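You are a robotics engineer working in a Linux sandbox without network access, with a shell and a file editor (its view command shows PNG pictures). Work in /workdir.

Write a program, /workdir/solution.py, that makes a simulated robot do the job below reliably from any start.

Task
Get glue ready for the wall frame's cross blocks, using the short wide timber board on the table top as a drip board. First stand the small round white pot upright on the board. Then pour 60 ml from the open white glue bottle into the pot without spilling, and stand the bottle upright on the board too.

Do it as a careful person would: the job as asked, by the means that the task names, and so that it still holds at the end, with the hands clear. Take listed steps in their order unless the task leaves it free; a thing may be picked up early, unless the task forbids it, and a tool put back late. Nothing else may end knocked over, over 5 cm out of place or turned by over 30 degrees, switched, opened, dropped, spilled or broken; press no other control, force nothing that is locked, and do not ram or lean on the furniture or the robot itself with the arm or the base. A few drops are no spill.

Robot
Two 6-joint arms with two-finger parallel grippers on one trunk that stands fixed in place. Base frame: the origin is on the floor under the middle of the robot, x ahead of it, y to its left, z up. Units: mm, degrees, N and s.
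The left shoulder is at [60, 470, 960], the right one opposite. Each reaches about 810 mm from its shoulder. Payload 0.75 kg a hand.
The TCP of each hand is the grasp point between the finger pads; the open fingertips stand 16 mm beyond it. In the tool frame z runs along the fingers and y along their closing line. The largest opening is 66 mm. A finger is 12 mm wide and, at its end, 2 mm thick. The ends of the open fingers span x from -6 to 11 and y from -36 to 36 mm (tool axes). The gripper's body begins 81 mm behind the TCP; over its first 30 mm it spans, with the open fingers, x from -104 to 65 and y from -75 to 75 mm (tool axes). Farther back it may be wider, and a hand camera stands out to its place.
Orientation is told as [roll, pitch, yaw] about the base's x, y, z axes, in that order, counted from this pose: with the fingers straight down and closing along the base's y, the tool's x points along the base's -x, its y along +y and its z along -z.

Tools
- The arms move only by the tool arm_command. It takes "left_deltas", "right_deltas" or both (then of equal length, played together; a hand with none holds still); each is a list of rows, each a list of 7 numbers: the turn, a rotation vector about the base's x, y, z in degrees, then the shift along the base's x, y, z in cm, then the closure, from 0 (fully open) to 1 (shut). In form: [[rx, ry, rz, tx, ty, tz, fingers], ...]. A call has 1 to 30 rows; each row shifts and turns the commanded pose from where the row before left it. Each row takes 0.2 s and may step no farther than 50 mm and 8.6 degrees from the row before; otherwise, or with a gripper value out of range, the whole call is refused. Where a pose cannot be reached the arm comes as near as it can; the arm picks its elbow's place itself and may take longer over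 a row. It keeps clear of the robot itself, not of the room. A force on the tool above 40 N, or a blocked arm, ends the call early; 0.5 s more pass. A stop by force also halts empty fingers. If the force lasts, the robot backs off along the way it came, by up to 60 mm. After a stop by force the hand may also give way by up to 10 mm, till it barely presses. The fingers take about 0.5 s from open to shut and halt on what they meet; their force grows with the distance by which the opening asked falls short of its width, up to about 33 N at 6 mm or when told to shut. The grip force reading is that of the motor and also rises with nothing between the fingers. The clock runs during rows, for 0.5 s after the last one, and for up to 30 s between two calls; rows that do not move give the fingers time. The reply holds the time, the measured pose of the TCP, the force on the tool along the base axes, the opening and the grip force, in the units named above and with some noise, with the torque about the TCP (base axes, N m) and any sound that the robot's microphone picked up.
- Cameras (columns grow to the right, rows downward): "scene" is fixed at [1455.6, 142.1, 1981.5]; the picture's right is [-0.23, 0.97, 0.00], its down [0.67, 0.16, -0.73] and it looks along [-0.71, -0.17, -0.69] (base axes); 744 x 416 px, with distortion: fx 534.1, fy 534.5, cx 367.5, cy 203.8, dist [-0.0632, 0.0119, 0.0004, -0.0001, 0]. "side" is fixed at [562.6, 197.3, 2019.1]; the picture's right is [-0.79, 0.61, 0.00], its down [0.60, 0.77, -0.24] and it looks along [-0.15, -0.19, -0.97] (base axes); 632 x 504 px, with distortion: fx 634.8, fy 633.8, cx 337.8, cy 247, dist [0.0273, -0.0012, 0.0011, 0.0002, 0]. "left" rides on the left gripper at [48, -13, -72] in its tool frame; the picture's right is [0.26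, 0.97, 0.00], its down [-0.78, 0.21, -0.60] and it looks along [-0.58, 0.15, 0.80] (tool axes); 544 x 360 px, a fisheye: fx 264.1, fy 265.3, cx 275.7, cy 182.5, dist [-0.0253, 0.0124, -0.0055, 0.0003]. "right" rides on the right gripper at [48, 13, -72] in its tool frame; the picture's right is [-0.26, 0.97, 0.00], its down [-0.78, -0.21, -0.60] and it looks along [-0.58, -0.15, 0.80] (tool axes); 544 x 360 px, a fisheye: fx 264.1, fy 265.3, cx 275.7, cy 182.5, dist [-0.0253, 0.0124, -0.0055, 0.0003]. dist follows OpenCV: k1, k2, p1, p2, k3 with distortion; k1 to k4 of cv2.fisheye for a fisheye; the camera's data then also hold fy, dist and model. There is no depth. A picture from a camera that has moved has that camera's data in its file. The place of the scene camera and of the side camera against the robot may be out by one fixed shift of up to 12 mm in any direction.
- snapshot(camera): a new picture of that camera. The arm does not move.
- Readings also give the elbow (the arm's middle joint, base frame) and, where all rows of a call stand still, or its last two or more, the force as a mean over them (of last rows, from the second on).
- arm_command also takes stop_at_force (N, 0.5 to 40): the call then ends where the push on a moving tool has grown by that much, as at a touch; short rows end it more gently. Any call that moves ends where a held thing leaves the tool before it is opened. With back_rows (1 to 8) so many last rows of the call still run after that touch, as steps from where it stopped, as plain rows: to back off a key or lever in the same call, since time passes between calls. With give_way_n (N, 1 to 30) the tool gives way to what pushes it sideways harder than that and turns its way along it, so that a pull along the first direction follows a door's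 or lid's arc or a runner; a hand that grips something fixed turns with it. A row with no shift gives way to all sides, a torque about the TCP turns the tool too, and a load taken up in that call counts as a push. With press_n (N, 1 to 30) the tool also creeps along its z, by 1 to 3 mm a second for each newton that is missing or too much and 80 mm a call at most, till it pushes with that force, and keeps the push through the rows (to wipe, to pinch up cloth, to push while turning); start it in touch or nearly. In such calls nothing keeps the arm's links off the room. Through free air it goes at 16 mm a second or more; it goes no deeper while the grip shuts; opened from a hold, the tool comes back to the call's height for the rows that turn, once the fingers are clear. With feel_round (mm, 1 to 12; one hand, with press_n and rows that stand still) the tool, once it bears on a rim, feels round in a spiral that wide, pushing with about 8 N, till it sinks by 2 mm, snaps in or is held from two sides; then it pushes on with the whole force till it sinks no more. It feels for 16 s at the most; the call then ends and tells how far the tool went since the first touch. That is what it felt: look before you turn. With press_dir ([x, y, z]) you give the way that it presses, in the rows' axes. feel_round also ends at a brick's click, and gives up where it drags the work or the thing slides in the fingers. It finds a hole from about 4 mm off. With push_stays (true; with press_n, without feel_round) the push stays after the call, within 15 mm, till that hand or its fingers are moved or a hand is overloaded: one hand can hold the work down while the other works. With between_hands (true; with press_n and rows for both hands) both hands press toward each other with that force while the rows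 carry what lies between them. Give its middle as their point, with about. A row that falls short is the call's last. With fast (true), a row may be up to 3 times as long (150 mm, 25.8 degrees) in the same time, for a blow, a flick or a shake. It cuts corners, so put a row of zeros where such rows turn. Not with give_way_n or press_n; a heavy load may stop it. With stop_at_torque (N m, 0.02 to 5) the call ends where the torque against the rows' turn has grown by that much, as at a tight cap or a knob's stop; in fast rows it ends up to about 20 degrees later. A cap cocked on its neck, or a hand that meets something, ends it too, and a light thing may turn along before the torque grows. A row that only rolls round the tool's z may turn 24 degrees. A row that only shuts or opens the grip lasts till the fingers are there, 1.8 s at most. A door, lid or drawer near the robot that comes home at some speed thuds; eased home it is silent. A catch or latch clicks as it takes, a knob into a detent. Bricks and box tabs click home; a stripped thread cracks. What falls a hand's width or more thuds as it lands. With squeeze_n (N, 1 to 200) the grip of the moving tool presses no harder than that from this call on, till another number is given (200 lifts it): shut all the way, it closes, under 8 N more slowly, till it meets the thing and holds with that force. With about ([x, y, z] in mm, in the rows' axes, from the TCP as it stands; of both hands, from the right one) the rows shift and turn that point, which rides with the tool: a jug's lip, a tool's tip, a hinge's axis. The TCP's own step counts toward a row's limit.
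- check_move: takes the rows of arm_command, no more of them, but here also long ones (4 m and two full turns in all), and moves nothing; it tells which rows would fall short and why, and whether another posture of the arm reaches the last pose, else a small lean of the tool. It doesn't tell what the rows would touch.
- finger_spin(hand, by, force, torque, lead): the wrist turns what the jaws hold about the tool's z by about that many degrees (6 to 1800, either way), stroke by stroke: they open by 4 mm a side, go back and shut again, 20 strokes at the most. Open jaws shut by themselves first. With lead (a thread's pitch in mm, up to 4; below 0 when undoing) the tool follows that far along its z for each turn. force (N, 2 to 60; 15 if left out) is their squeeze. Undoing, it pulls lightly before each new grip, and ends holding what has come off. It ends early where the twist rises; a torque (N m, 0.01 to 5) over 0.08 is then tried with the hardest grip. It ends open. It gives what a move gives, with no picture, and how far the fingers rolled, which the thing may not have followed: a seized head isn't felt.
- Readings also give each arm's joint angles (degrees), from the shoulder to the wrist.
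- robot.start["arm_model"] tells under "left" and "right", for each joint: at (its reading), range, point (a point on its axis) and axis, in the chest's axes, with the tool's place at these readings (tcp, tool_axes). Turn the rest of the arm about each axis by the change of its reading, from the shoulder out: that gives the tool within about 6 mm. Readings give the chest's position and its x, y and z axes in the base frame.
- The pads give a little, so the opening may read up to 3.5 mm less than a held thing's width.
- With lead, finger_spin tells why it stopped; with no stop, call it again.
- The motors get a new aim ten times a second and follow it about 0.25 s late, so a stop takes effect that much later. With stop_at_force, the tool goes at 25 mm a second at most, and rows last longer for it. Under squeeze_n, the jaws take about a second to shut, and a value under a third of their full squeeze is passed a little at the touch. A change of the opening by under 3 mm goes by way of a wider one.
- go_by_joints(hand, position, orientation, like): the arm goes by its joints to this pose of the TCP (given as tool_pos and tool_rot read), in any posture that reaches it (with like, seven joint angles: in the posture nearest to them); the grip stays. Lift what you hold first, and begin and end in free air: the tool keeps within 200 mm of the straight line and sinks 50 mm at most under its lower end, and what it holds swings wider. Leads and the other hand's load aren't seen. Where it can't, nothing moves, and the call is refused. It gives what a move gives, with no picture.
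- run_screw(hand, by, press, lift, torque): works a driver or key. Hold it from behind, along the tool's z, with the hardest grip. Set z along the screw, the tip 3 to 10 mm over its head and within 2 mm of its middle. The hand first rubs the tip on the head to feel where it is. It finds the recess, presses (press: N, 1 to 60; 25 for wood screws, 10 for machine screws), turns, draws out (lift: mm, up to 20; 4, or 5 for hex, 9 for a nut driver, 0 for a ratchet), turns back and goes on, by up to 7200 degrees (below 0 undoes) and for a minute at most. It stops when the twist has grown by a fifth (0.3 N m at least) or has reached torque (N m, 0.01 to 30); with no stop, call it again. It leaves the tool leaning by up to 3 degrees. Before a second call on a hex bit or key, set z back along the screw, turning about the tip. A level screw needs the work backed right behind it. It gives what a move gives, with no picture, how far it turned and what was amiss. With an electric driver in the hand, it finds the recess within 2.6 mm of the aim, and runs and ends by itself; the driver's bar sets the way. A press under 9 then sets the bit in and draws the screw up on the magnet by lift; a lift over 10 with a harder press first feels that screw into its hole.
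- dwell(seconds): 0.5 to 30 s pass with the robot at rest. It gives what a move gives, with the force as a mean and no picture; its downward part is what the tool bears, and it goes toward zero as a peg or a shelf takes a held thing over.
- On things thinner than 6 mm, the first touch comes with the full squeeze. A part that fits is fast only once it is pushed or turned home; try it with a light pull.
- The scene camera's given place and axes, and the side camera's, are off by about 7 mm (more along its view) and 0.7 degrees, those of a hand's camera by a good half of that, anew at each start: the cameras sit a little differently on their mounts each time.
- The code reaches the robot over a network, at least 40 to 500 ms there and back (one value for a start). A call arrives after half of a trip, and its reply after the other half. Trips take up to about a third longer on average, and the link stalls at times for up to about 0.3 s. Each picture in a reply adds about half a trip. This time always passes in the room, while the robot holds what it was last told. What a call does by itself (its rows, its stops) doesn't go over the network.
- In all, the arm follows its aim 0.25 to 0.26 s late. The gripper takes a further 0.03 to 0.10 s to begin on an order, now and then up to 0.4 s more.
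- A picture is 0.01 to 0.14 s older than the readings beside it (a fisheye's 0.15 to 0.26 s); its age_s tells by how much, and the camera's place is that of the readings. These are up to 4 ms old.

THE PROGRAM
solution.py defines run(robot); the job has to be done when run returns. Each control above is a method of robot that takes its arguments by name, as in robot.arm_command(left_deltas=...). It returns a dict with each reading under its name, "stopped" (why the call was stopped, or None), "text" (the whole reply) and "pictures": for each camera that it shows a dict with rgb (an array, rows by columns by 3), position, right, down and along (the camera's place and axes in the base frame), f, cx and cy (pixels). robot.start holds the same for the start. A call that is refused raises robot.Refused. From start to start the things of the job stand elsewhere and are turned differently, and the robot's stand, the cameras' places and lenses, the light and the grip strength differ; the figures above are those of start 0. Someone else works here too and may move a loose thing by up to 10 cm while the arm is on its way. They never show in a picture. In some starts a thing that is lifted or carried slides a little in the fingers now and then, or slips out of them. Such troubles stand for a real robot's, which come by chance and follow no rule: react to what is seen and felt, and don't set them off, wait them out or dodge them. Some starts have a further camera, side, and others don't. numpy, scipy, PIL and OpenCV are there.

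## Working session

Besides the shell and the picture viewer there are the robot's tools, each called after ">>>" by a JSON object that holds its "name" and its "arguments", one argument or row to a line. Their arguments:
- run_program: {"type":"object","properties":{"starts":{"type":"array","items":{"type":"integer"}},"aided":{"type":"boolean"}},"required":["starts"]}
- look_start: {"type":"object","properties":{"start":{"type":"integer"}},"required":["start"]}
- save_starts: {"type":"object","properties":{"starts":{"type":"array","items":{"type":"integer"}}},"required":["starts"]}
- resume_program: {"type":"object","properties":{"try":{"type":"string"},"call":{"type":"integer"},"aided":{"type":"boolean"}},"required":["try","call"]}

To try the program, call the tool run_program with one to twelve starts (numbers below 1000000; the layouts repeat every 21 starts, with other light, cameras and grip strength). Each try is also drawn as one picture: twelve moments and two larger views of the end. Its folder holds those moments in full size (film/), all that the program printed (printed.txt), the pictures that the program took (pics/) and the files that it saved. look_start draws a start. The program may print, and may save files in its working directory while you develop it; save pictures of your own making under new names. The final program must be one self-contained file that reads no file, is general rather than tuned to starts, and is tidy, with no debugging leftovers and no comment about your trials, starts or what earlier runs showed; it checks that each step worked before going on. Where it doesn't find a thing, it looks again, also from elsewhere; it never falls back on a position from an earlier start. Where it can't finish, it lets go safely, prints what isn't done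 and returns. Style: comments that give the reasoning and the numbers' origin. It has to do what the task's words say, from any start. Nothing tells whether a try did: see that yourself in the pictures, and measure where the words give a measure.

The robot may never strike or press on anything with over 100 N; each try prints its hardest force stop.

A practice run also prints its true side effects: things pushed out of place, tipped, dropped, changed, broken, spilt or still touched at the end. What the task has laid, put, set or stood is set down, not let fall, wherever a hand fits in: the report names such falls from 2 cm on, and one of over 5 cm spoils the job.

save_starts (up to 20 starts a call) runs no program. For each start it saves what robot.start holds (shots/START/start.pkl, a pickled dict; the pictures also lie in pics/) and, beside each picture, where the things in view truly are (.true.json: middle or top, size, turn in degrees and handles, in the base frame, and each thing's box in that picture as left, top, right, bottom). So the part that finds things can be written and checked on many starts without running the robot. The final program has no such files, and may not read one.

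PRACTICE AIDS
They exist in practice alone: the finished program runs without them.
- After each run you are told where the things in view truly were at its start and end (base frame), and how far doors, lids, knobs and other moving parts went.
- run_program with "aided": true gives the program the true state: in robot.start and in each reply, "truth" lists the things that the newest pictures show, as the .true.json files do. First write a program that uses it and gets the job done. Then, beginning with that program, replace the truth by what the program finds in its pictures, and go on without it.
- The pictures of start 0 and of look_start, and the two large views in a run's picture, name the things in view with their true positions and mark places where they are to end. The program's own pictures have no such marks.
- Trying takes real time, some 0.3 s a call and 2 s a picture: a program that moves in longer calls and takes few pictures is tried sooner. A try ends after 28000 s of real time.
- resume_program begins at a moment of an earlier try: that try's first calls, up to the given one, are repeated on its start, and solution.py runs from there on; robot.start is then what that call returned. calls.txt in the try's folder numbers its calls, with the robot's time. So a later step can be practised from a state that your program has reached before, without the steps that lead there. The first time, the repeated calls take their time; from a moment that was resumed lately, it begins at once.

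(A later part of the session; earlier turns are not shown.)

View /workdir/dev/v.png

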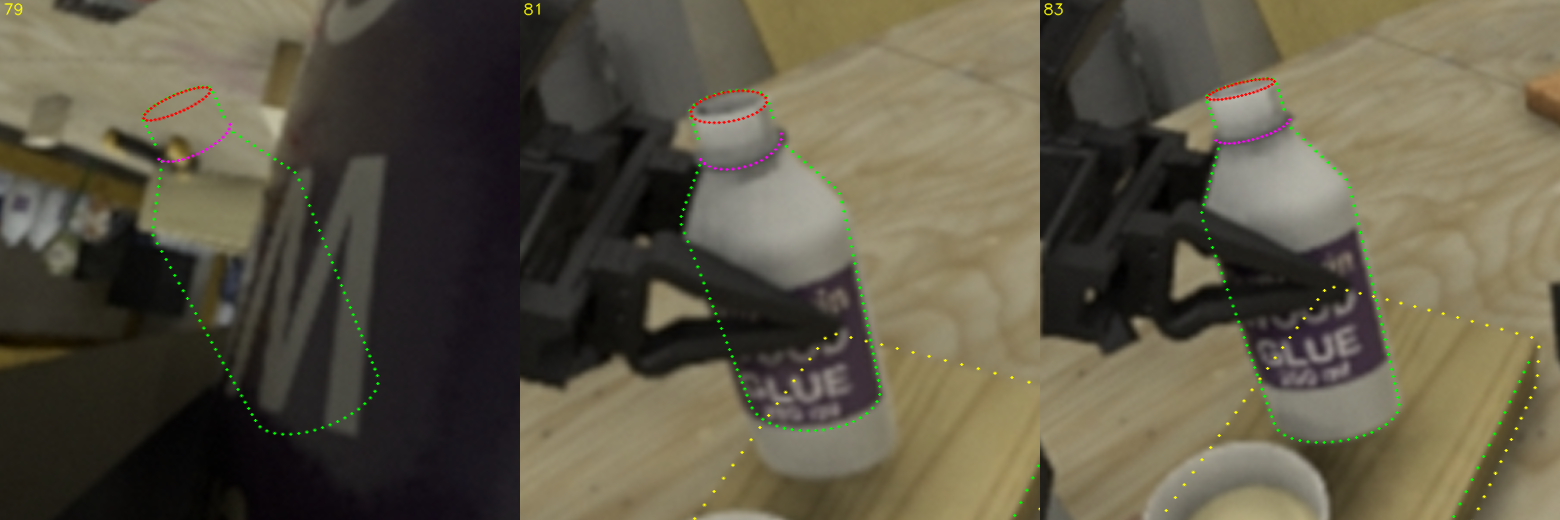

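```bash
cd /workdir/dev; sed -n 1,215p src/b_vision.py; ls h*.py k*.py | tr '\n' ' '
```

```text
# ---------------------------------------------------------------- pictures

# Kinds of contour: the thing is paler or yellower than what lies behind it, any step, a thin bright or dark line.
PALE, YELLOW, STEP, BRIGHT_LINE, DARK_LINE = range(5)


class View:
    """A picture with its camera. Colours are kept as logarithms of ratios, so that light and colour cast cancel."""

    def __init__(self, picture, arm=None):
        self.lens, self.arm = picture, arm
        self.place_camera()
        self.size = np.array(picture["rgb"].shape[1::-1])
        # Adding 6 grey levels keeps the grain of dark parts from blowing up in the ratios.
        r, g, b = cv2.split(cv2.GaussianBlur(picture["rgb"].astype(np.float32), (0, 0), 0.6) + 6.0)
        grey = (r + g + b) / 3
        self.layers = np.log(np.dstack([grey, (r + g) / (2 * b), r / g]))
        self.smooth = cv2.GaussianBlur(self.layers, (0, 0), 0.8)
        # The robot is nearly black. Wide black patches and their borders tell nothing about the things.
        dark = (grey < 0.36 * np.percentile(grey, 90)).astype(np.uint8)
        dark = cv2.morphologyEx(dark, cv2.MORPH_OPEN, np.ones((6, 6), np.uint8))
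        self.free = 1.0 - cv2.dilate(dark, np.ones((7, 7), np.uint8)).astype(np.float32)
        # The purple label's border runs just inside the bottle's outline and is four times as strong, so it is damped.
        purple = (self.smooth[..., 2] - self.smooth[..., 1] > 0.12).astype(np.float32)
        self.gain = self.free * (1 - 0.85 * cv2.dilate(purple, np.ones((3, 3), np.uint8)))
        # The bench's grain stays within 0.07 of its mean hue, and the board lies 0.13 to 0.22 over it. Cut to the span
        # between the two, the hue shows neither the grain nor the bench's own edge.
        bench = self.project(np.stack(grid(np.arange(520, 900, 15), np.arange(-500, 500, 15), [BENCH_Z]), -1))
        hues = np.append(self.sample(self.smooth, bench)[self.seen(bench) > 0.5, 1], 0.2)
        self.timber = np.clip(self.layers[..., 1] - float(np.median(hues)), 0.02, 0.17)

    def place_camera(self):
        """The camera's pose as given, with what is known of its hand's error taken out. A hand tilts about its TCP."""
        self.pivot = self.eye = np.array(self.lens["position"], float)
        self.axes = np.array([self.lens["right"], self.lens["down"], self.lens["along"]], float)
        if self.arm:
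            self.pivot, self.axes = self.arm.p, self.axes @ self.arm.tilt
            eye = self.eye + self.arm.R @ self.arm.mount + self.arm.error
            self.eye = self.pivot + (eye - self.pivot) @ self.arm.tilt

    def project(self, points):
        x, y, z = np.moveaxis((points - self.eye) @ self.axes.T, -1, 0)
        lens, k = self.lens, self.lens["dist"]
        if lens["model"] == "fisheye":
            r = np.hypot(x, y) + 1e-9
            t = np.minimum(np.arctan2(r, z), 1.5)
            scale = t * (1 + t**2 * (k[0] + t**2 * (k[1] + t**2 * (k[2] + t**2 * k[3])))) / r
            u, v = x * scale, y * scale
        else:
            x, y = x / np.maximum(z, 1.0), y / np.maximum(z, 1.0)
            r2 = np.minimum(x * x + y * y, 2.0)
            scale = 1 + r2 * (k[0] + r2 * (k[1] + r2 * k[4]))
            u = x * scale + 2 * k[2] * x * y + k[3] * (r2 + 2 * x * x)
            v = y * scale + k[2] * (r2 + 2 * y * y) + 2 * k[3] * x * y
        return np.stack([lens["cx"] + lens["f"] * u, lens["cy"] + lens["fy"] * v], -1)

    @staticmethod
    def sample(image, uv):
        rows = uv.reshape(len(uv), -1, 2).astype(np.float32)
        values = cv2.remap(image, rows, None, cv2.INTER_LINEAR, borderMode=cv2.BORDER_REPLICATE)
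        return values.reshape(uv.shape[:-1] + image.shape[2:])

    def within(self, uv):
        return np.all((uv > 2) & (uv < self.size - 3), -1)

    def seen(self, uv):
        return self.sample(self.free, uv) * self.within(uv)

    def contrast(self, uv, normal, kinds):
        """Strength of the given kind of contour at each pixel; the normals point out of the thing."""
        step = self.sample(self.layers, uv + normal) - self.sample(self.layers, uv - normal)
        light, yellow, red = np.moveaxis(step, -1, 0)
        # Shadows change the light but not the colour, so light counts for less.
        any_step = np.sqrt(0.3 * light**2 + yellow**2 + 2 * red**2)
        strength = np.where(kinds == PALE, yellow + 0.15 * np.abs(light), any_step)
        if np.any(kinds == YELLOW):
            timber = self.sample(self.timber, uv - normal) - self.sample(self.timber, uv + normal)
            strength = np.where(kinds == YELLOW, timber * (1.5 + np.minimum(np.abs(light), 0.5)), strength)
        if np.any(kinds >= BRIGHT_LINE):
            here, a, b = (self.sample(self.layers, uv + k * normal)[..., 0] for k in (0, 2, -2))
            line = np.where(kinds == BRIGHT_LINE, 1, -1) * (here - (a + b) / 2) - 0.25 * np.abs(a - b)
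            strength = np.where(kinds >= BRIGHT_LINE, line, strength)
        return np.maximum(strength, 0.0) * self.sample(self.gain, uv) * self.within(uv)


# ---------------------------------------------------------------- the things' outlines

def oval(half_axes, z, count=64):
    t = np.arange(count) * 2 * np.pi / count
    return np.column_stack([np.stack([np.cos(t), np.sin(t)], -1) * half_axes, np.full(count, z)])


class Sight:
    """Outlines of convex solids as seen from an eye; everything is in the thing's own frame."""

    def __init__(self, eye, middle):
        along = unit(middle - eye)
        right = unit(np.cross(along, [0.01, 0.02, 1.0]))
        self.eye, self.axes = eye, np.array([right, np.cross(along, right), along])

    def flat(self, points):
        d = (points - self.eye) @ self.axes.T
        return (1000 * d[:, :2] / np.maximum(d[:, 2:], 1.0)).astype(np.float32)

    def outline(self, solid, count):
        """Evenly spaced points round the silhouette, and their tangents."""
        uv = self.flat(solid)
        order = cv2.convexHull(uv, returnPoints=False)[:, 0]
        order = np.append(order, order[0])
        run = np.append(0, np.cumsum(norm(np.diff(uv[order], axis=0))))
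        at = (np.arange(count) + 0.5) * run[-1] / count
        i = np.searchsorted(run, at) - 1
        edge = solid[order[i + 1]] - solid[order[i]]
        return solid[order[i]] + ((at - run[i]) / (run[i + 1] - run[i]))[:, None] * edge, unit(edge)

    def beside(self, points, solid):
        """Which points lie outside the silhouette of a solid."""
        hull = cv2.convexHull(self.flat(solid))
        return np.array([cv2.pointPolygonTest(hull, (float(u), float(v)), False) < 0 for u, v in self.flat(points)])


def joined(*parts):
    """One contour (points, tangents, kinds) from parts given as (outline, which points to keep, kind)."""
    pieces = [(points[keep], tangents[keep], np.full(len(points), kind)[keep])
              for (points, tangents), keep, kind in parts]
    return [np.concatenate(column) for column in zip(*pieces)]


def pot_solid():
    return np.vstack([oval(POT_RIM, POT_HEIGHT), oval(POT_FOOT, 0.0)])


def bottle_solid():
    return np.vstack([oval(BOTTLE_HALF, 0.0), oval(BOTTLE_HALF, SHOULDER_Z), oval(NECK_HALF, NECK_Z)])


def board_solid():
    return np.array(list(itertools.product((-0.5, 0.5), (-0.5, 0.5), (0.0, 1.0)))) * BOARD_SIZE


def pot_contour(eye):
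    sight = Sight(eye, UP * POT_HEIGHT / 2)
    whole = sight.outline(pot_solid(), 72)
    rim = sight.outline(oval(POT_RIM - POT_WALL / 2, POT_HEIGHT), 72)
    # The outer wall takes the wood's colour by reflection, so only the top is reliably paler than the wood.
    top = whole[0][:, 2] > POT_HEIGHT - 1
    near = rim[0] @ (unit(eye) * FLAT) > 5
    return joined((whole, top, PALE), (whole, ~top, STEP), (rim, near, BRIGHT_LINE))


def bottle_contour(eye):
    sight = Sight(eye, UP * MOUTH_Z / 2)
    body, neck = bottle_solid(), np.vstack([oval(NECK_HALF, NECK_Z), oval(NECK_HALF, MOUTH_Z)])
    collar = oval(COLLAR_RADIUS, COLLAR_Z)
    wide, narrow, band = sight.outline(body, 100), sight.outline(neck, 36), sight.outline(collar, 36)
    parts = [(wide, sight.beside(wide[0], np.vstack([neck, collar])), STEP),
             (narrow, sight.beside(narrow[0], np.vstack([body, collar])), STEP),
             (band, band[0] @ (eye * FLAT) > 0, DARK_LINE)]
    if eye[2] > MOUTH_Z + 20:
        parts.append((sight.outline(oval(NECK_HALF - 0.5, MOUTH_Z), 36), slice(None), BRIGHT_LINE))
    return joined(*parts)


def tipped_bottle_contour(eye):
    """Seen into its mouth, the bottle is a nest of rings. Only the true outline has the wood's hue behind it."""
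    points, tangents, kinds = bottle_contour(eye)
    return points, tangents, np.where(kinds == STEP, PALE, kinds)


def board_contour(eye):
    sight, solid = Sight(eye, UP * BOARD_SIZE[2] / 2), board_solid()
    whole, top = sight.outline(solid, 100), sight.outline(solid[1::2], 100)
    inner = ~sight.beside(top[0] * [1.03, 1.05, 1.0], solid)
    return joined((whole, slice(None), YELLOW), (top, inner, STEP))


# hue: 1 if yellower than the bench, -1 if paler. yaws, pitch: steps of the search, fine enough for fit() to take over.
# grip_widths: what the opening reads with the thing in the fingers.
Thing = namedtuple("Thing", "name solid contour hue yaws pitch grip_widths")
POT = Thing("pot", pot_solid(), pot_contour, -1, (0,), 8, (1.0, 12.0))
BOTTLE = Thing("bottle", bottle_solid(), bottle_contour, -1, (0, 45, 90, 135), 8, (38.0, 50.0))
TIPPED_BOTTLE = BOTTLE._replace(contour=tipped_bottle_contour)
BOARD = Thing("board", board_solid(), board_contour, 1, tuple(range(0, 180, 10)), 16, None)

# foot, axes: the thing's pose. tilt: the turn about the view's pivot by which it appears displaced.
# quality: the share of its contour that lies on a clear edge.
Fit = namedtuple("Fit", "foot axes tilt quality")


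# ---------------------------------------------------------------- finding the things

def contour_pixels(view, thing, foot, axes):
    """The contour of a thing at a pose: its points in the thing's frame, pixels, outward normals and kinds."""
    points, tangents, kinds = thing.contour((view.eye - foot) @ axes)
    uv = view.project(foot + points @ axes.T)
    along = unit(view.project(foot + (points + 0.5 * tangents) @ axes.T) - uv + 1e-9)
    return points, uv, along[:, ::-1] * [1, -1], kinds


def nearest_edges(view, uv, normal, kinds, reach):
    """For each contour pixel, how far along its normal the likeliest edge lies, and a weight for that edge."""
    s = np.arange(-2 * reach - 1, 2 * reach + 1.01, 0.5)
    strength = view.contrast(uv + s[:, None, None] * normal, normal, kinds)
    inner = strength[1:-1]
    # The wood's grain makes steps of up to about 0.06; true contours make 0.1 and more.
    worth = (inner / (inner + 0.12))**2 * np.exp(-0.5 * (s[1:-1, None] / reach)**2)
    worth *= (inner >= strength[:-2]) & (inner >= strength[2:])
    i, j = worth.argmax(0) + 1, np.arange(len(uv))
    a, b, c = strength[i - 1, j], strength[i, j], strength[i + 1, j]
    offset = s[i] + 0.25 * np.clip((a - c) / np.minimum(a - 2 * b + c, -1e-6), -1, 1)
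    return offset, (b / (b + 0.06))**2 * (worth.max(0) > 0) * view.seen(uv)


def fit(view, thing, foot, axes, slack, pivot=None, start=None):
    """Fit a thing's contour to the picture, by robust least squares over a shrinking reach.
h1.py h10.py h11.py h12.py h2.py h3.py h4.py h5.py h6.py h7.py h8.py h9.py hook.py k1.py k2.py k3.py 
```

```bash
cd /workdir/dev && ls; wc -l src/*; cat build.py; ls ../runs | tail -5
```

```text
__pycache__
build.py
cal.py
d1.py
draw.py
e1.py
e10.py
e11.py
e12.py
e13.py
e2.py
e3.py
e4.py
e5.py
e6.py
e7.py
e8.py
e9.py
ed.py
f1.py
fake.py
final_v1.py
g1.py
g2.pkl
g2.py
g3.py
g4.py
h1.py
h10.py
h11.py
h11_0.pkl
h11_1.pkl
h12.py
h2.py
h3.py
h4.py
h5.py
h5_0.pkl
h5_1.pkl
h6.py
h7.py
h7_anch_0.pkl
h7_anch_1.pkl
h7_one_0.pkl
h7_one_1.pkl
h7_rel_0.pkl
h7_rel_1.pkl
h8.py
h9.py
h9_0.pkl
h9_1.pkl
hook.py
inhand.py
k1.py
k1.txt
k2.py
k3.py
l1.py
l2.npy
l2.py
l3.py
lagstat.py
lay.py
lib.py
list.py
m0.png
m1.png
m2.png
m2.py
m3.png
main.py
main_old.py
mb.png
ml.sh
mont.py
ms.png
mv.py
mv2.py
n.sh
o1.py
o2.py
o3.py
o4.py
o5.py
o6.py
own.py
p1.py
pours.pkl
pp.sh
q1.py
q2.py
r1.txt
r2.txt
reach.py
reg.py
reg2.py
s1.py
s1.txt
sh.py
showlog.py
sink.py
sink2.py
src
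src_bak3
src_bak4
src_bak5
src_bak6
src_bak7
src_bak8
t.py
t2.py
t3.py
t4.py
t5.py
tr.py
u.py
v.png
v2.png
vision.py
vol.py
w.png
x1.py
z.py
  108 src/a_head.py
  378 src/b_vision.py
  334 src/c_arm.py
  185 src/d_plan.py
  485 src/e_job.py
 1490 total
import sys,glob,re
src=''.join(open(f).read() for f in sorted(glob.glob('/workdir/dev/src/*.py')))
open('/workdir/dev/main.py','w').write(src+'\n'+open('/workdir/dev/hook.py').read())
final=''.join(l for l in src.splitlines(True) if not l.rstrip().endswith('# DEV'))
mode=sys.argv[1] if len(sys.argv)>1 else ''
if mode=='dev': open('/workdir/solution.py','w').write(open('/workdir/dev/main.py').read())
if mode=='final': open('/workdir/solution.py','w').write(final)
048_start243
048_start244
048_start245
048_start246
048_start247
```

```bash
cd /workdir/dev && cat src/a_head.py src/b_vision.py
```

```text
"""Stand the pot on the drip board, pour 60 ml of glue into it, stand the bottle beside it.

The fixed cameras tell roughly where things are; the hand cameras then fit each thing's outline from close by.
The right hand carries the pot by its rim and afterwards holds its camera over it, while the left hand tips the
bottle in small steps until the glue's edge on the pot's wall shows 60 ml.

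Lengths are in mm, angles in degrees. A pose is a pair (point, rotation matrix) in the base frame.
"""
import itertools
import math
from collections import namedtuple

import cv2
import numpy as np
from scipy.spatial.transform import Rotation

UP = np.array([0.0, 0.0, 1.0])
FLAT = np.array([1.0, 1.0, 0.0])
BENCH_Z = 900.0
DOSE_ML = 60.0

# Sizes of the things, measured in close pictures of them.
BOARD_SIZE = np.array([270.0, 140.0, 38.0])
POT_HEIGHT, POT_RIM, POT_FOOT, POT_WALL = 45.0, 42.0, 36.2, 1.4
POT_FLOOR, POT_FLOOR_RADIUS = 2.0, 33.4     # inside
BOTTLE_HALF = np.array([32.0, 22.5])        # half axes of the oval body
NECK_HALF = np.array([14.3, 10.3])          # half axes of the oval neck
SHOULDER_Z, NECK_Z, MOUTH_Z = 118.0, 148.0, 168.0
COLLAR_RADIUS, COLLAR_Z = 15.5, 151.0       # the round dark collar under the thread
# The two edges that bound the last 36 mm of an open finger as its hand's camera sees it, in the tool's frame.
FINGER_OUTLINE = np.array([[14.6, 54.0, -20.0], [8.8, 34.0, 16.0], [-1.2, 33.0, 16.0], [-12.7, 36.0, -20.0]])


class Trouble(Exception):
    """A step did not work; it may be tried again."""


# ---------------------------------------------------------------- geometry

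def norm(v):
    return np.linalg.norm(v, axis=-1)


def unit(v):
    return v / norm(v)[..., None]


def turn(rotvec):
    """Rotation matrix of a rotation vector, or a stack of them."""
    rotvec = np.asarray(rotvec, float)
    return Rotation.from_rotvec(rotvec.reshape(-1, 3), degrees=True).as_matrix().reshape(rotvec.shape + (3,))


def turn_of(R):
    return Rotation.from_matrix(R).as_rotvec(degrees=True)


def turn_between(a, b):
    """Rotation vector of the least turn from one unit vector to another."""
    axis = np.cross(a, b)
    return np.degrees(np.arctan2(norm(axis), a @ b)) * axis / (norm(axis) + 1e-9)


def about_z(angle):
    return turn(np.multiply.outer(angle, UP))


def about_y(angle):
    return turn(np.multiply.outer(angle, [0.0, 1.0, 0.0]))


def bearing(v):
    return np.degrees(np.arctan2(v[..., 1], v[..., 0]))


def heading(azimuth):
    return about_z(azimuth)[..., 0]


def wrap(angle, period=360.0):
    return (angle + period / 2) % period - period / 2


def lean(axis):
    """Angle of a unit vector from the vertical."""
    return np.degrees(np.arccos(np.clip(axis[..., 2], -1.0, 1.0)))


def tool_axes(azimuth, down, roll=0.0):
    """Fingers toward azimuth and so many degrees under level; at roll 0 they close level, camera underneath."""
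    return about_z(azimuth) @ about_y(np.add(down, 90.0)) @ about_z(roll)


def azimuth_of(R):
    """The way that a tool faces, from its closing line: that also holds with the fingers straight down."""
    return bearing(R[:, 1]) - 90


def over(value, limit, scale):
    """Cost that is nil up to a limit and reaches 1 at limit + scale; a negative scale makes it a lower limit."""
    return np.maximum((value - limit) / scale, 0.0) ** 2


def grid(*axes):
    """Every combination of the given values, as one flat array per axis."""
    return [a.ravel().astype(float) for a in np.meshgrid(*axes, indexing="ij")]


# ---------------------------------------------------------------- pictures

# Kinds of contour: the thing is paler or yellower than what lies behind it, any step, a thin bright or dark line.
PALE, YELLOW, STEP, BRIGHT_LINE, DARK_LINE = range(5)


class View:
    """A picture with its camera. Colours are kept as logarithms of ratios, so that light and colour cast cancel."""

    def __init__(self, picture, arm=None):
        self.lens, self.arm = picture, arm
        self.place_camera()
        self.size = np.array(picture["rgb"].shape[1::-1])
        # Adding 6 grey levels keeps the grain of dark parts from blowing up in the ratios.
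        r, g, b = cv2.split(cv2.GaussianBlur(picture["rgb"].astype(np.float32), (0, 0), 0.6) + 6.0)
        grey = (r + g + b) / 3
        self.layers = np.log(np.dstack([grey, (r + g) / (2 * b), r / g]))
        self.smooth = cv2.GaussianBlur(self.layers, (0, 0), 0.8)
        # The robot is nearly black. Wide black patches and their borders tell nothing about the things.
        dark = (grey < 0.36 * np.percentile(grey, 90)).astype(np.uint8)
        dark = cv2.morphologyEx(dark, cv2.MORPH_OPEN, np.ones((6, 6), np.uint8))
        self.free = 1.0 - cv2.dilate(dark, np.ones((7, 7), np.uint8)).astype(np.float32)
        # The purple label's border runs just inside the bottle's outline and is four times as strong, so it is damped.
        purple = (self.smooth[..., 2] - self.smooth[..., 1] > 0.12).astype(np.float32)
        self.gain = self.free * (1 - 0.85 * cv2.dilate(purple, np.ones((3, 3), np.uint8)))
        # The bench's grain stays within 0.07 of its mean hue, and the board lies 0.13 to 0.22 over it. Cut to the span
        # between the two, the hue shows neither the grain nor the bench's own edge.
        bench = self.project(np.stack(grid(np.arange(520, 900, 15), np.arange(-500, 500, 15), [BENCH_Z]), -1))
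        hues = np.append(self.sample(self.smooth, bench)[self.seen(bench) > 0.5, 1], 0.2)
        self.timber = np.clip(self.layers[..., 1] - float(np.median(hues)), 0.02, 0.17)

    def place_camera(self):
        """The camera's pose as given, with what is known of its hand's error taken out. A hand tilts about its TCP."""
        self.pivot = self.eye = np.array(self.lens["position"], float)
        self.axes = np.array([self.lens["right"], self.lens["down"], self.lens["along"]], float)
        if self.arm:
            self.pivot, self.axes = self.arm.p, self.axes @ self.arm.tilt
            eye = self.eye + self.arm.R @ self.arm.mount + self.arm.error
            self.eye = self.pivot + (eye - self.pivot) @ self.arm.tilt

    def project(self, points):
        x, y, z = np.moveaxis((points - self.eye) @ self.axes.T, -1, 0)
        lens, k = self.lens, self.lens["dist"]
        if lens["model"] == "fisheye":
            r = np.hypot(x, y) + 1e-9
            t = np.minimum(np.arctan2(r, z), 1.5)
            scale = t * (1 + t**2 * (k[0] + t**2 * (k[1] + t**2 * (k[2] + t**2 * k[3])))) / r
            u, v = x * scale, y * scale
        else:
            x, y = x / np.maximum(z, 1.0), y / np.maximum(z, 1.0)
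            r2 = np.minimum(x * x + y * y, 2.0)
            scale = 1 + r2 * (k[0] + r2 * (k[1] + r2 * k[4]))
            u = x * scale + 2 * k[2] * x * y + k[3] * (r2 + 2 * x * x)
            v = y * scale + k[2] * (r2 + 2 * y * y) + 2 * k[3] * x * y
        return np.stack([lens["cx"] + lens["f"] * u, lens["cy"] + lens["fy"] * v], -1)

    @staticmethod
    def sample(image, uv):
        rows = uv.reshape(len(uv), -1, 2).astype(np.float32)
        values = cv2.remap(image, rows, None, cv2.INTER_LINEAR, borderMode=cv2.BORDER_REPLICATE)
        return values.reshape(uv.shape[:-1] + image.shape[2:])

    def within(self, uv):
        return np.all((uv > 2) & (uv < self.size - 3), -1)

    def seen(self, uv):
        return self.sample(self.free, uv) * self.within(uv)

    def contrast(self, uv, normal, kinds):
        """Strength of the given kind of contour at each pixel; the normals point out of the thing."""
        step = self.sample(self.layers, uv + normal) - self.sample(self.layers, uv - normal)
        light, yellow, red = np.moveaxis(step, -1, 0)
        # Shadows change the light but not the colour, so light counts for less.
        any_step = np.sqrt(0.3 * light**2 + yellow**2 + 2 * red**2)
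        strength = np.where(kinds == PALE, yellow + 0.15 * np.abs(light), any_step)
        if np.any(kinds == YELLOW):
            timber = self.sample(self.timber, uv - normal) - self.sample(self.timber, uv + normal)
            strength = np.where(kinds == YELLOW, timber * (1.5 + np.minimum(np.abs(light), 0.5)), strength)
        if np.any(kinds >= BRIGHT_LINE):
            here, a, b = (self.sample(self.layers, uv + k * normal)[..., 0] for k in (0, 2, -2))
            line = np.where(kinds == BRIGHT_LINE, 1, -1) * (here - (a + b) / 2) - 0.25 * np.abs(a - b)
            strength = np.where(kinds >= BRIGHT_LINE, line, strength)
        return np.maximum(strength, 0.0) * self.sample(self.gain, uv) * self.within(uv)


# ---------------------------------------------------------------- the things' outlines

def oval(half_axes, z, count=64):
    t = np.arange(count) * 2 * np.pi / count
    return np.column_stack([np.stack([np.cos(t), np.sin(t)], -1) * half_axes, np.full(count, z)])


class Sight:
    """Outlines of convex solids as seen from an eye; everything is in the thing's own frame."""

    def __init__(self, eye, middle):
        along = unit(middle - eye)
        right = unit(np.cross(along, [0.01, 0.02, 1.0]))
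        self.eye, self.axes = eye, np.array([right, np.cross(along, right), along])

    def flat(self, points):
        d = (points - self.eye) @ self.axes.T
        return (1000 * d[:, :2] / np.maximum(d[:, 2:], 1.0)).astype(np.float32)

    def outline(self, solid, count):
        """Evenly spaced points round the silhouette, and their tangents."""
        uv = self.flat(solid)
        order = cv2.convexHull(uv, returnPoints=False)[:, 0]
        order = np.append(order, order[0])
        run = np.append(0, np.cumsum(norm(np.diff(uv[order], axis=0))))
        at = (np.arange(count) + 0.5) * run[-1] / count
        i = np.searchsorted(run, at) - 1
        edge = solid[order[i + 1]] - solid[order[i]]
        return solid[order[i]] + ((at - run[i]) / (run[i + 1] - run[i]))[:, None] * edge, unit(edge)

    def beside(self, points, solid):
        """Which points lie outside the silhouette of a solid."""
        hull = cv2.convexHull(self.flat(solid))
        return np.array([cv2.pointPolygonTest(hull, (float(u), float(v)), False) < 0 for u, v in self.flat(points)])


def joined(*parts):
    """One contour (points, tangents, kinds) from parts given as (outline, which points to keep, kind)."""
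    pieces = [(points[keep], tangents[keep], np.full(len(points), kind)[keep])
              for (points, tangents), keep, kind in parts]
    return [np.concatenate(column) for column in zip(*pieces)]


def pot_solid():
    return np.vstack([oval(POT_RIM, POT_HEIGHT), oval(POT_FOOT, 0.0)])


def bottle_solid():
    return np.vstack([oval(BOTTLE_HALF, 0.0), oval(BOTTLE_HALF, SHOULDER_Z), oval(NECK_HALF, NECK_Z)])


def board_solid():
    return np.array(list(itertools.product((-0.5, 0.5), (-0.5, 0.5), (0.0, 1.0)))) * BOARD_SIZE


def pot_contour(eye):
    sight = Sight(eye, UP * POT_HEIGHT / 2)
    whole = sight.outline(pot_solid(), 72)
    rim = sight.outline(oval(POT_RIM - POT_WALL / 2, POT_HEIGHT), 72)
    # The outer wall takes the wood's colour by reflection, so only the top is reliably paler than the wood.
    top = whole[0][:, 2] > POT_HEIGHT - 1
    near = rim[0] @ (unit(eye) * FLAT) > 5
    return joined((whole, top, PALE), (whole, ~top, STEP), (rim, near, BRIGHT_LINE))


def bottle_contour(eye):
    sight = Sight(eye, UP * MOUTH_Z / 2)
    body, neck = bottle_solid(), np.vstack([oval(NECK_HALF, NECK_Z), oval(NECK_HALF, MOUTH_Z)])
    collar = oval(COLLAR_RADIUS, COLLAR_Z)
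    wide, narrow, band = sight.outline(body, 100), sight.outline(neck, 36), sight.outline(collar, 36)
    parts = [(wide, sight.beside(wide[0], np.vstack([neck, collar])), STEP),
             (narrow, sight.beside(narrow[0], np.vstack([body, collar])), STEP),
             (band, band[0] @ (eye * FLAT) > 0, DARK_LINE)]
    if eye[2] > MOUTH_Z + 20:
        parts.append((sight.outline(oval(NECK_HALF - 0.5, MOUTH_Z), 36), slice(None), BRIGHT_LINE))
    return joined(*parts)


def tipped_bottle_contour(eye):
    """Seen into its mouth, the bottle is a nest of rings. Only the true outline has the wood's hue behind it."""
    points, tangents, kinds = bottle_contour(eye)
    return points, tangents, np.where(kinds == STEP, PALE, kinds)


def board_contour(eye):
    sight, solid = Sight(eye, UP * BOARD_SIZE[2] / 2), board_solid()
    whole, top = sight.outline(solid, 100), sight.outline(solid[1::2], 100)
    inner = ~sight.beside(top[0] * [1.03, 1.05, 1.0], solid)
    return joined((whole, slice(None), YELLOW), (top, inner, STEP))


# hue: 1 if yellower than the bench, -1 if paler. yaws, pitch: steps of the search, fine enough for fit() to take over.
# grip_widths: what the opening reads with the thing in the fingers.
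Thing = namedtuple("Thing", "name solid contour hue yaws pitch grip_widths")
POT = Thing("pot", pot_solid(), pot_contour, -1, (0,), 8, (1.0, 12.0))
BOTTLE = Thing("bottle", bottle_solid(), bottle_contour, -1, (0, 45, 90, 135), 8, (38.0, 50.0))
TIPPED_BOTTLE = BOTTLE._replace(contour=tipped_bottle_contour)
BOARD = Thing("board", board_solid(), board_contour, 1, tuple(range(0, 180, 10)), 16, None)

# foot, axes: the thing's pose. tilt: the turn about the view's pivot by which it appears displaced.
# quality: the share of its contour that lies on a clear edge.
Fit = namedtuple("Fit", "foot axes tilt quality")


# ---------------------------------------------------------------- finding the things

def contour_pixels(view, thing, foot, axes):
    """The contour of a thing at a pose: its points in the thing's frame, pixels, outward normals and kinds."""
    points, tangents, kinds = thing.contour((view.eye - foot) @ axes)
    uv = view.project(foot + points @ axes.T)
    along = unit(view.project(foot + (points + 0.5 * tangents) @ axes.T) - uv + 1e-9)
    return points, uv, along[:, ::-1] * [1, -1], kinds


def nearest_edges(view, uv, normal, kinds, reach):
    """For each contour pixel, how far along its normal the likeliest edge lies, and a weight for that edge."""
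    s = np.arange(-2 * reach - 1, 2 * reach + 1.01, 0.5)
    strength = view.contrast(uv + s[:, None, None] * normal, normal, kinds)
    inner = strength[1:-1]
    # The wood's grain makes steps of up to about 0.06; true contours make 0.1 and more.
    worth = (inner / (inner + 0.12))**2 * np.exp(-0.5 * (s[1:-1, None] / reach)**2)
    worth *= (inner >= strength[:-2]) & (inner >= strength[2:])
    i, j = worth.argmax(0) + 1, np.arange(len(uv))
    a, b, c = strength[i - 1, j], strength[i, j], strength[i + 1, j]
    offset = s[i] + 0.25 * np.clip((a - c) / np.minimum(a - 2 * b + c, -1e-6), -1, 1)
    return offset, (b / (b + 0.06))**2 * (worth.max(0) > 0) * view.seen(uv)


def fit(view, thing, foot, axes, slack, pivot=None, start=None):
    """Fit a thing's contour to the picture, by robust least squares over a shrinking reach.

    The unknowns are its shift (x, y, z), a tilt (about x, y) about the pivot, and a turn about its own axis.
    slack holds their expected sizes, start a first guess of them.
    """
    pivot = view.pivot if pivot is None else pivot
    slack = np.array(slack, float)
    x = np.zeros(6) if start is None else np.array(start, float)

    def apparent(x):
        tilt = turn([x[3], x[4], 0.0])
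        return pivot + tilt @ (foot + x[:3] - pivot), tilt @ axes @ about_z(x[5])

    for reach in (4, 3, 3, 2, 2, 1.5, 1, 1, 1):
        points, uv, normal, kinds = contour_pixels(view, thing, *apparent(x))
        offset, weight = nearest_edges(view, uv, normal, kinds, reach)
        nudged = (apparent(x + dx) for dx in 0.05 * np.eye(6))
        J = np.stack([np.sum((view.project(p + points @ R.T) - uv) * normal, -1) / 0.05 for p, R in nudged], -1)
        step = np.zeros(6)
        for _ in range(4):
            w = weight / (reach**2 + 4 * (offset - J @ step)**2)
            step = np.linalg.solve(J.T @ (J * w[:, None]) + np.diag(slack**-2), J.T @ (w * offset) - x / slack**2)
        x += step
    # A contour that is mostly hidden must not pass on the strength of the little that shows.
    quality = np.sum(weight * np.exp(-0.5 * (offset - J @ step)**2)) / max(view.seen(uv).sum(), 0.6 * len(uv))
    return Fit(foot + x[:3], axes @ about_z(x[5]), turn([x[3], x[4], 0.0]), quality)


def standing_slack(view):
    """A fixed camera's errors go into the thing's place; a hand is read up to 6 degrees and some mm off."""
    return (25, 25, 10, 4, 4, 25) if view.arm else (15, 15, 0.01, 0.01, 0.01, 25)


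def shown(view, found):
    """The pose at which a fitted thing appears in the view."""
    return view.pivot + found.tilt @ (found.foot - view.pivot), found.tilt @ found.axes


def patch_scores(view, thing, feet, axes):
    """How well a patch of the thing's outline and hue stands out (-1 to 1) with its foot at each of feet."""
    eye, middle = (view.eye - feet.mean(0)) @ axes, UP * thing.solid[:, 2].max() / 2
    rim, tangent = Sight(eye, middle).outline(thing.solid, 32)
    out = unit(np.cross(tangent, rim - eye))
    out *= thing.pitch * np.sign(np.sum(out * (rim - middle), -1, keepdims=True))
    uv = view.project(feet[:, None, None] + np.array([rim + out, rim - out, (rim + middle) / 2]) @ axes.T)
    around, *within = np.moveaxis(view.sample(view.smooth, uv), 1, 0)
    steps = [thing.hue * (part - around)[..., 1] for part in within]
    if thing is BOARD:      # a white thing may stand on it
        step = np.where(steps[1] < -0.1, steps[0], np.minimum(*steps)).clip(-0.02)
    else:                   # against the grey floor a white thing differs in light alone
        step = np.minimum(*[step + 0.2 * np.maximum((part - around)[..., 0], 0) for step, part in zip(steps, within)])
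    seen = view.seen(uv).min(1)
    # The things differ from the bench by about 0.2 in hue.
    return np.sum(np.tanh(step / 0.12) * seen, -1) / np.maximum(seen.sum(-1), 0.8 * len(rim))


def track(view, thing, foot, axes, slack, pivot=None, spread=1.0):
    """Fit a thing whose pose is known to about spread times 40 mm, after sliding its contour over the picture."""
    middle = foot + axes[:, 2] * thing.solid[:, 2].max() / 2
    ray = middle - view.eye
    # 15 mm for the place, and 6 degrees for a hand camera's aim. Only from close by does the distance show in the size.
    radius = spread * view.lens["f"] * (15 / norm(ray) + 0.1 if view.arm else 10 / norm(ray) + 0.003)
    slides = np.stack(grid(*[np.arange(-radius, radius, 2.0)] * 2), -1)
    starts = []
    for farther in min(spread, 1) * np.arange(-42, 43, 14) if view.arm else (0.0,):
        shift = farther * unit(ray)
        _, uv, normal, kinds = contour_pixels(view, thing, foot + shift, axes)
        pixels_per_mm = (view.project(middle + shift + np.eye(3)) - view.project(middle + shift)).T
        strength = view.contrast(uv[::2] + slides[:, None], 1.5 * normal[::2], kinds[::2])
        score = np.mean(strength / (strength + 0.1), 1)
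        for _ in range(2):
            slide = slides[score.argmax()]
            starts.append((score.max(), shift + np.linalg.lstsq(pixels_per_mm, slide, rcond=1e-2)[0]))
            score[norm(slides - slide) < 6] = 0
    fits = [fit(view, thing, foot, axes, slack, pivot, np.append(shift, [0, 0, 0]))
            for _, shift in sorted(starts, key=lambda start: -start[0])[:8]]
    return max(fits, key=lambda f: f.quality)


def search(view, thing, centre, span, guesses=()):
    """The likeliest places of a thing that stands within span (x, y) of centre, as (merit, Fit), best first."""
    cell = 96       # within such a cell the outline hardly changes its shape
    steps = np.arange(0, cell, thing.pitch) - cell / 2
    offsets = np.stack(grid(steps, steps, [0]), -1)
    patches = []
    for x, y in zip(*grid(*(np.arange(cell / 2 - half, half, cell) for half in span))):
        feet = centre + [x, y, 0] + offsets
        for axes in about_z(np.array(thing.yaws, float)):
            scores = patch_scores(view, thing, feet, axes)
            patches.append((scores.max(), feet[scores.argmax()], axes))
    starts = []
    for score, foot, axes in sorted(patches, key=lambda patch: -patch[0]):
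        if score > 0.25 and len(starts) < 4 and all(norm(foot - other) > 40 for other, _ in starts):
            starts.append((foot, axes))
    found, slack = [], standing_slack(view)
    for foot, axes in [*starts, *guesses]:
        best = track(view, thing, foot, axes, slack)
        # A patch tells little about the oval's yaw, and a long edge slides along itself: so these get a second go.
        if thing is not POT and best.quality > 0.15:
            place, yaws = best.foot * FLAT + foot * UP, thing.yaws if thing is BOTTLE else (0,)
            again = [track(view, thing, place, best.axes @ about_z(yaw), slack) for yaw in yaws]
            best = max([best, *again], key=lambda f: f.quality)
        p, R = shown(view, best)
        found.append((best.quality * patch_scores(view, thing, p[None], R)[0], best))
    return sorted(found, key=lambda entry: -entry[0])


def mount_error(view, p, R):
    """How far a hand's camera sits from its given place, in the tool's frame. The open fingers show that to 2 mm."""
    corners = p + np.vstack([FINGER_OUTLINE, FINGER_OUTLINE[::-1] * [1, -1, 1]]) @ R.T
    along = np.linspace(corners[::2], corners[1::2], 17)
    points = along[:-1].reshape(-1, 3)
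    out = unit(np.diff(view.project(along), axis=0)).reshape(-1, 2)[:, ::-1] * [-1, 1]
    shifts = np.stack(grid(*[np.arange(-13, 14)] * 3), -1)
    uv = view.project(points - (shifts @ R.T)[:, None])
    outside, inside = (view.sample(view.layers, uv + pixels * out)[..., 0] for pixels in (1.8, -1.8))
    score = np.tanh(2 * (outside - inside)).mean(1)
    note("mount", shifts[score.argmax()], score.max())  # DEV
    # The black fingers score 0.75 and more against floor and bench.
    return shifts[score.argmax()] if score.max() > 0.6 else np.zeros(3)


def collar_drop(view, foot, axes):
    """By how much the collar of a held bottle shows too low for this pose, in the holding hand's own view; or None."""
    eye = (view.eye - foot) @ axes
    out = heading(bearing(eye) + np.linspace(-60, 60, 21))
    drops, aside = grid(np.arange(-24, 75), np.arange(-12, 13))
    ring = COLLAR_RADIUS * out + (np.outer(COLLAR_Z - drops, UP) + np.outer(aside, heading(bearing(eye) + 90)))[:, None]
    across = unit(np.cross(np.cross(UP, out), ring - eye))
    # The collar is a dark band about 3 mm wide. Fully in view it scores 0.55 and more, the label's letters under 0.3.
    here, a, b = (view.sample(view.smooth, view.project(foot + (ring + mm * across) @ axes.T))[..., 0]
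                  for mm in (0, 3, -3))
    dip = np.maximum(np.minimum(a, b) - here, 0)
    score = np.mean(dip / (dip + 0.3), 1)
    note("collar", drops[score.argmax()], aside[score.argmax()], score.max())  # DEV
    return drops[score.argmax()] if score.max() > 0.45 else None


def pot_inside(z):
    """Radius of the pot's inner wall at a height over its foot."""
    return np.interp(z, [POT_FLOOR, POT_HEIGHT], [POT_FLOOR_RADIUS, POT_RIM - POT_WALL])


def glue_volume(view, foot):
    """Millilitres in the pot that stands at foot, from where the cream glue meets its white far wall."""
    toward = heading(bearing(foot - view.eye) + np.linspace(-60, 60, 41))
    # Each track runs from the middle of the floor to the wall, and up it. Negative heights stand for the floor.
    height = np.arange(-25.0, POT_HEIGHT - 3, 0.25)
    z = np.maximum(height, POT_FLOOR)
    radius = pot_inside(z) + np.minimum(height - POT_FLOOR, 0)
    uv = view.project(foot + toward[:, None] * radius[:, None] + z[:, None] * UP)
    hue = view.sample(view.layers, uv)[..., 1]
    hue -= np.median(hue[:, height > POT_HEIGHT - 10])
    glue = np.percentile(hue, 90)
    if glue < 0.1:          # glue is about 0.25 yellower than the wall
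        return 0.0
    # The edge is where the most glue lies below and the least above.
    edge = np.mean(np.sort(height[np.cumsum(hue - glue / 2, axis=1).argmax(1)])[10:-10]) - 0.6
    if edge < POT_FLOOR:    # a puddle that has not reached the wall: too little to measure
        return 1.0
    low, high = pot_inside(POT_FLOOR), pot_inside(edge)
    return max(math.pi * (edge - POT_FLOOR) * (low**2 + low * high + high**2) / 3000, 1.0)
```

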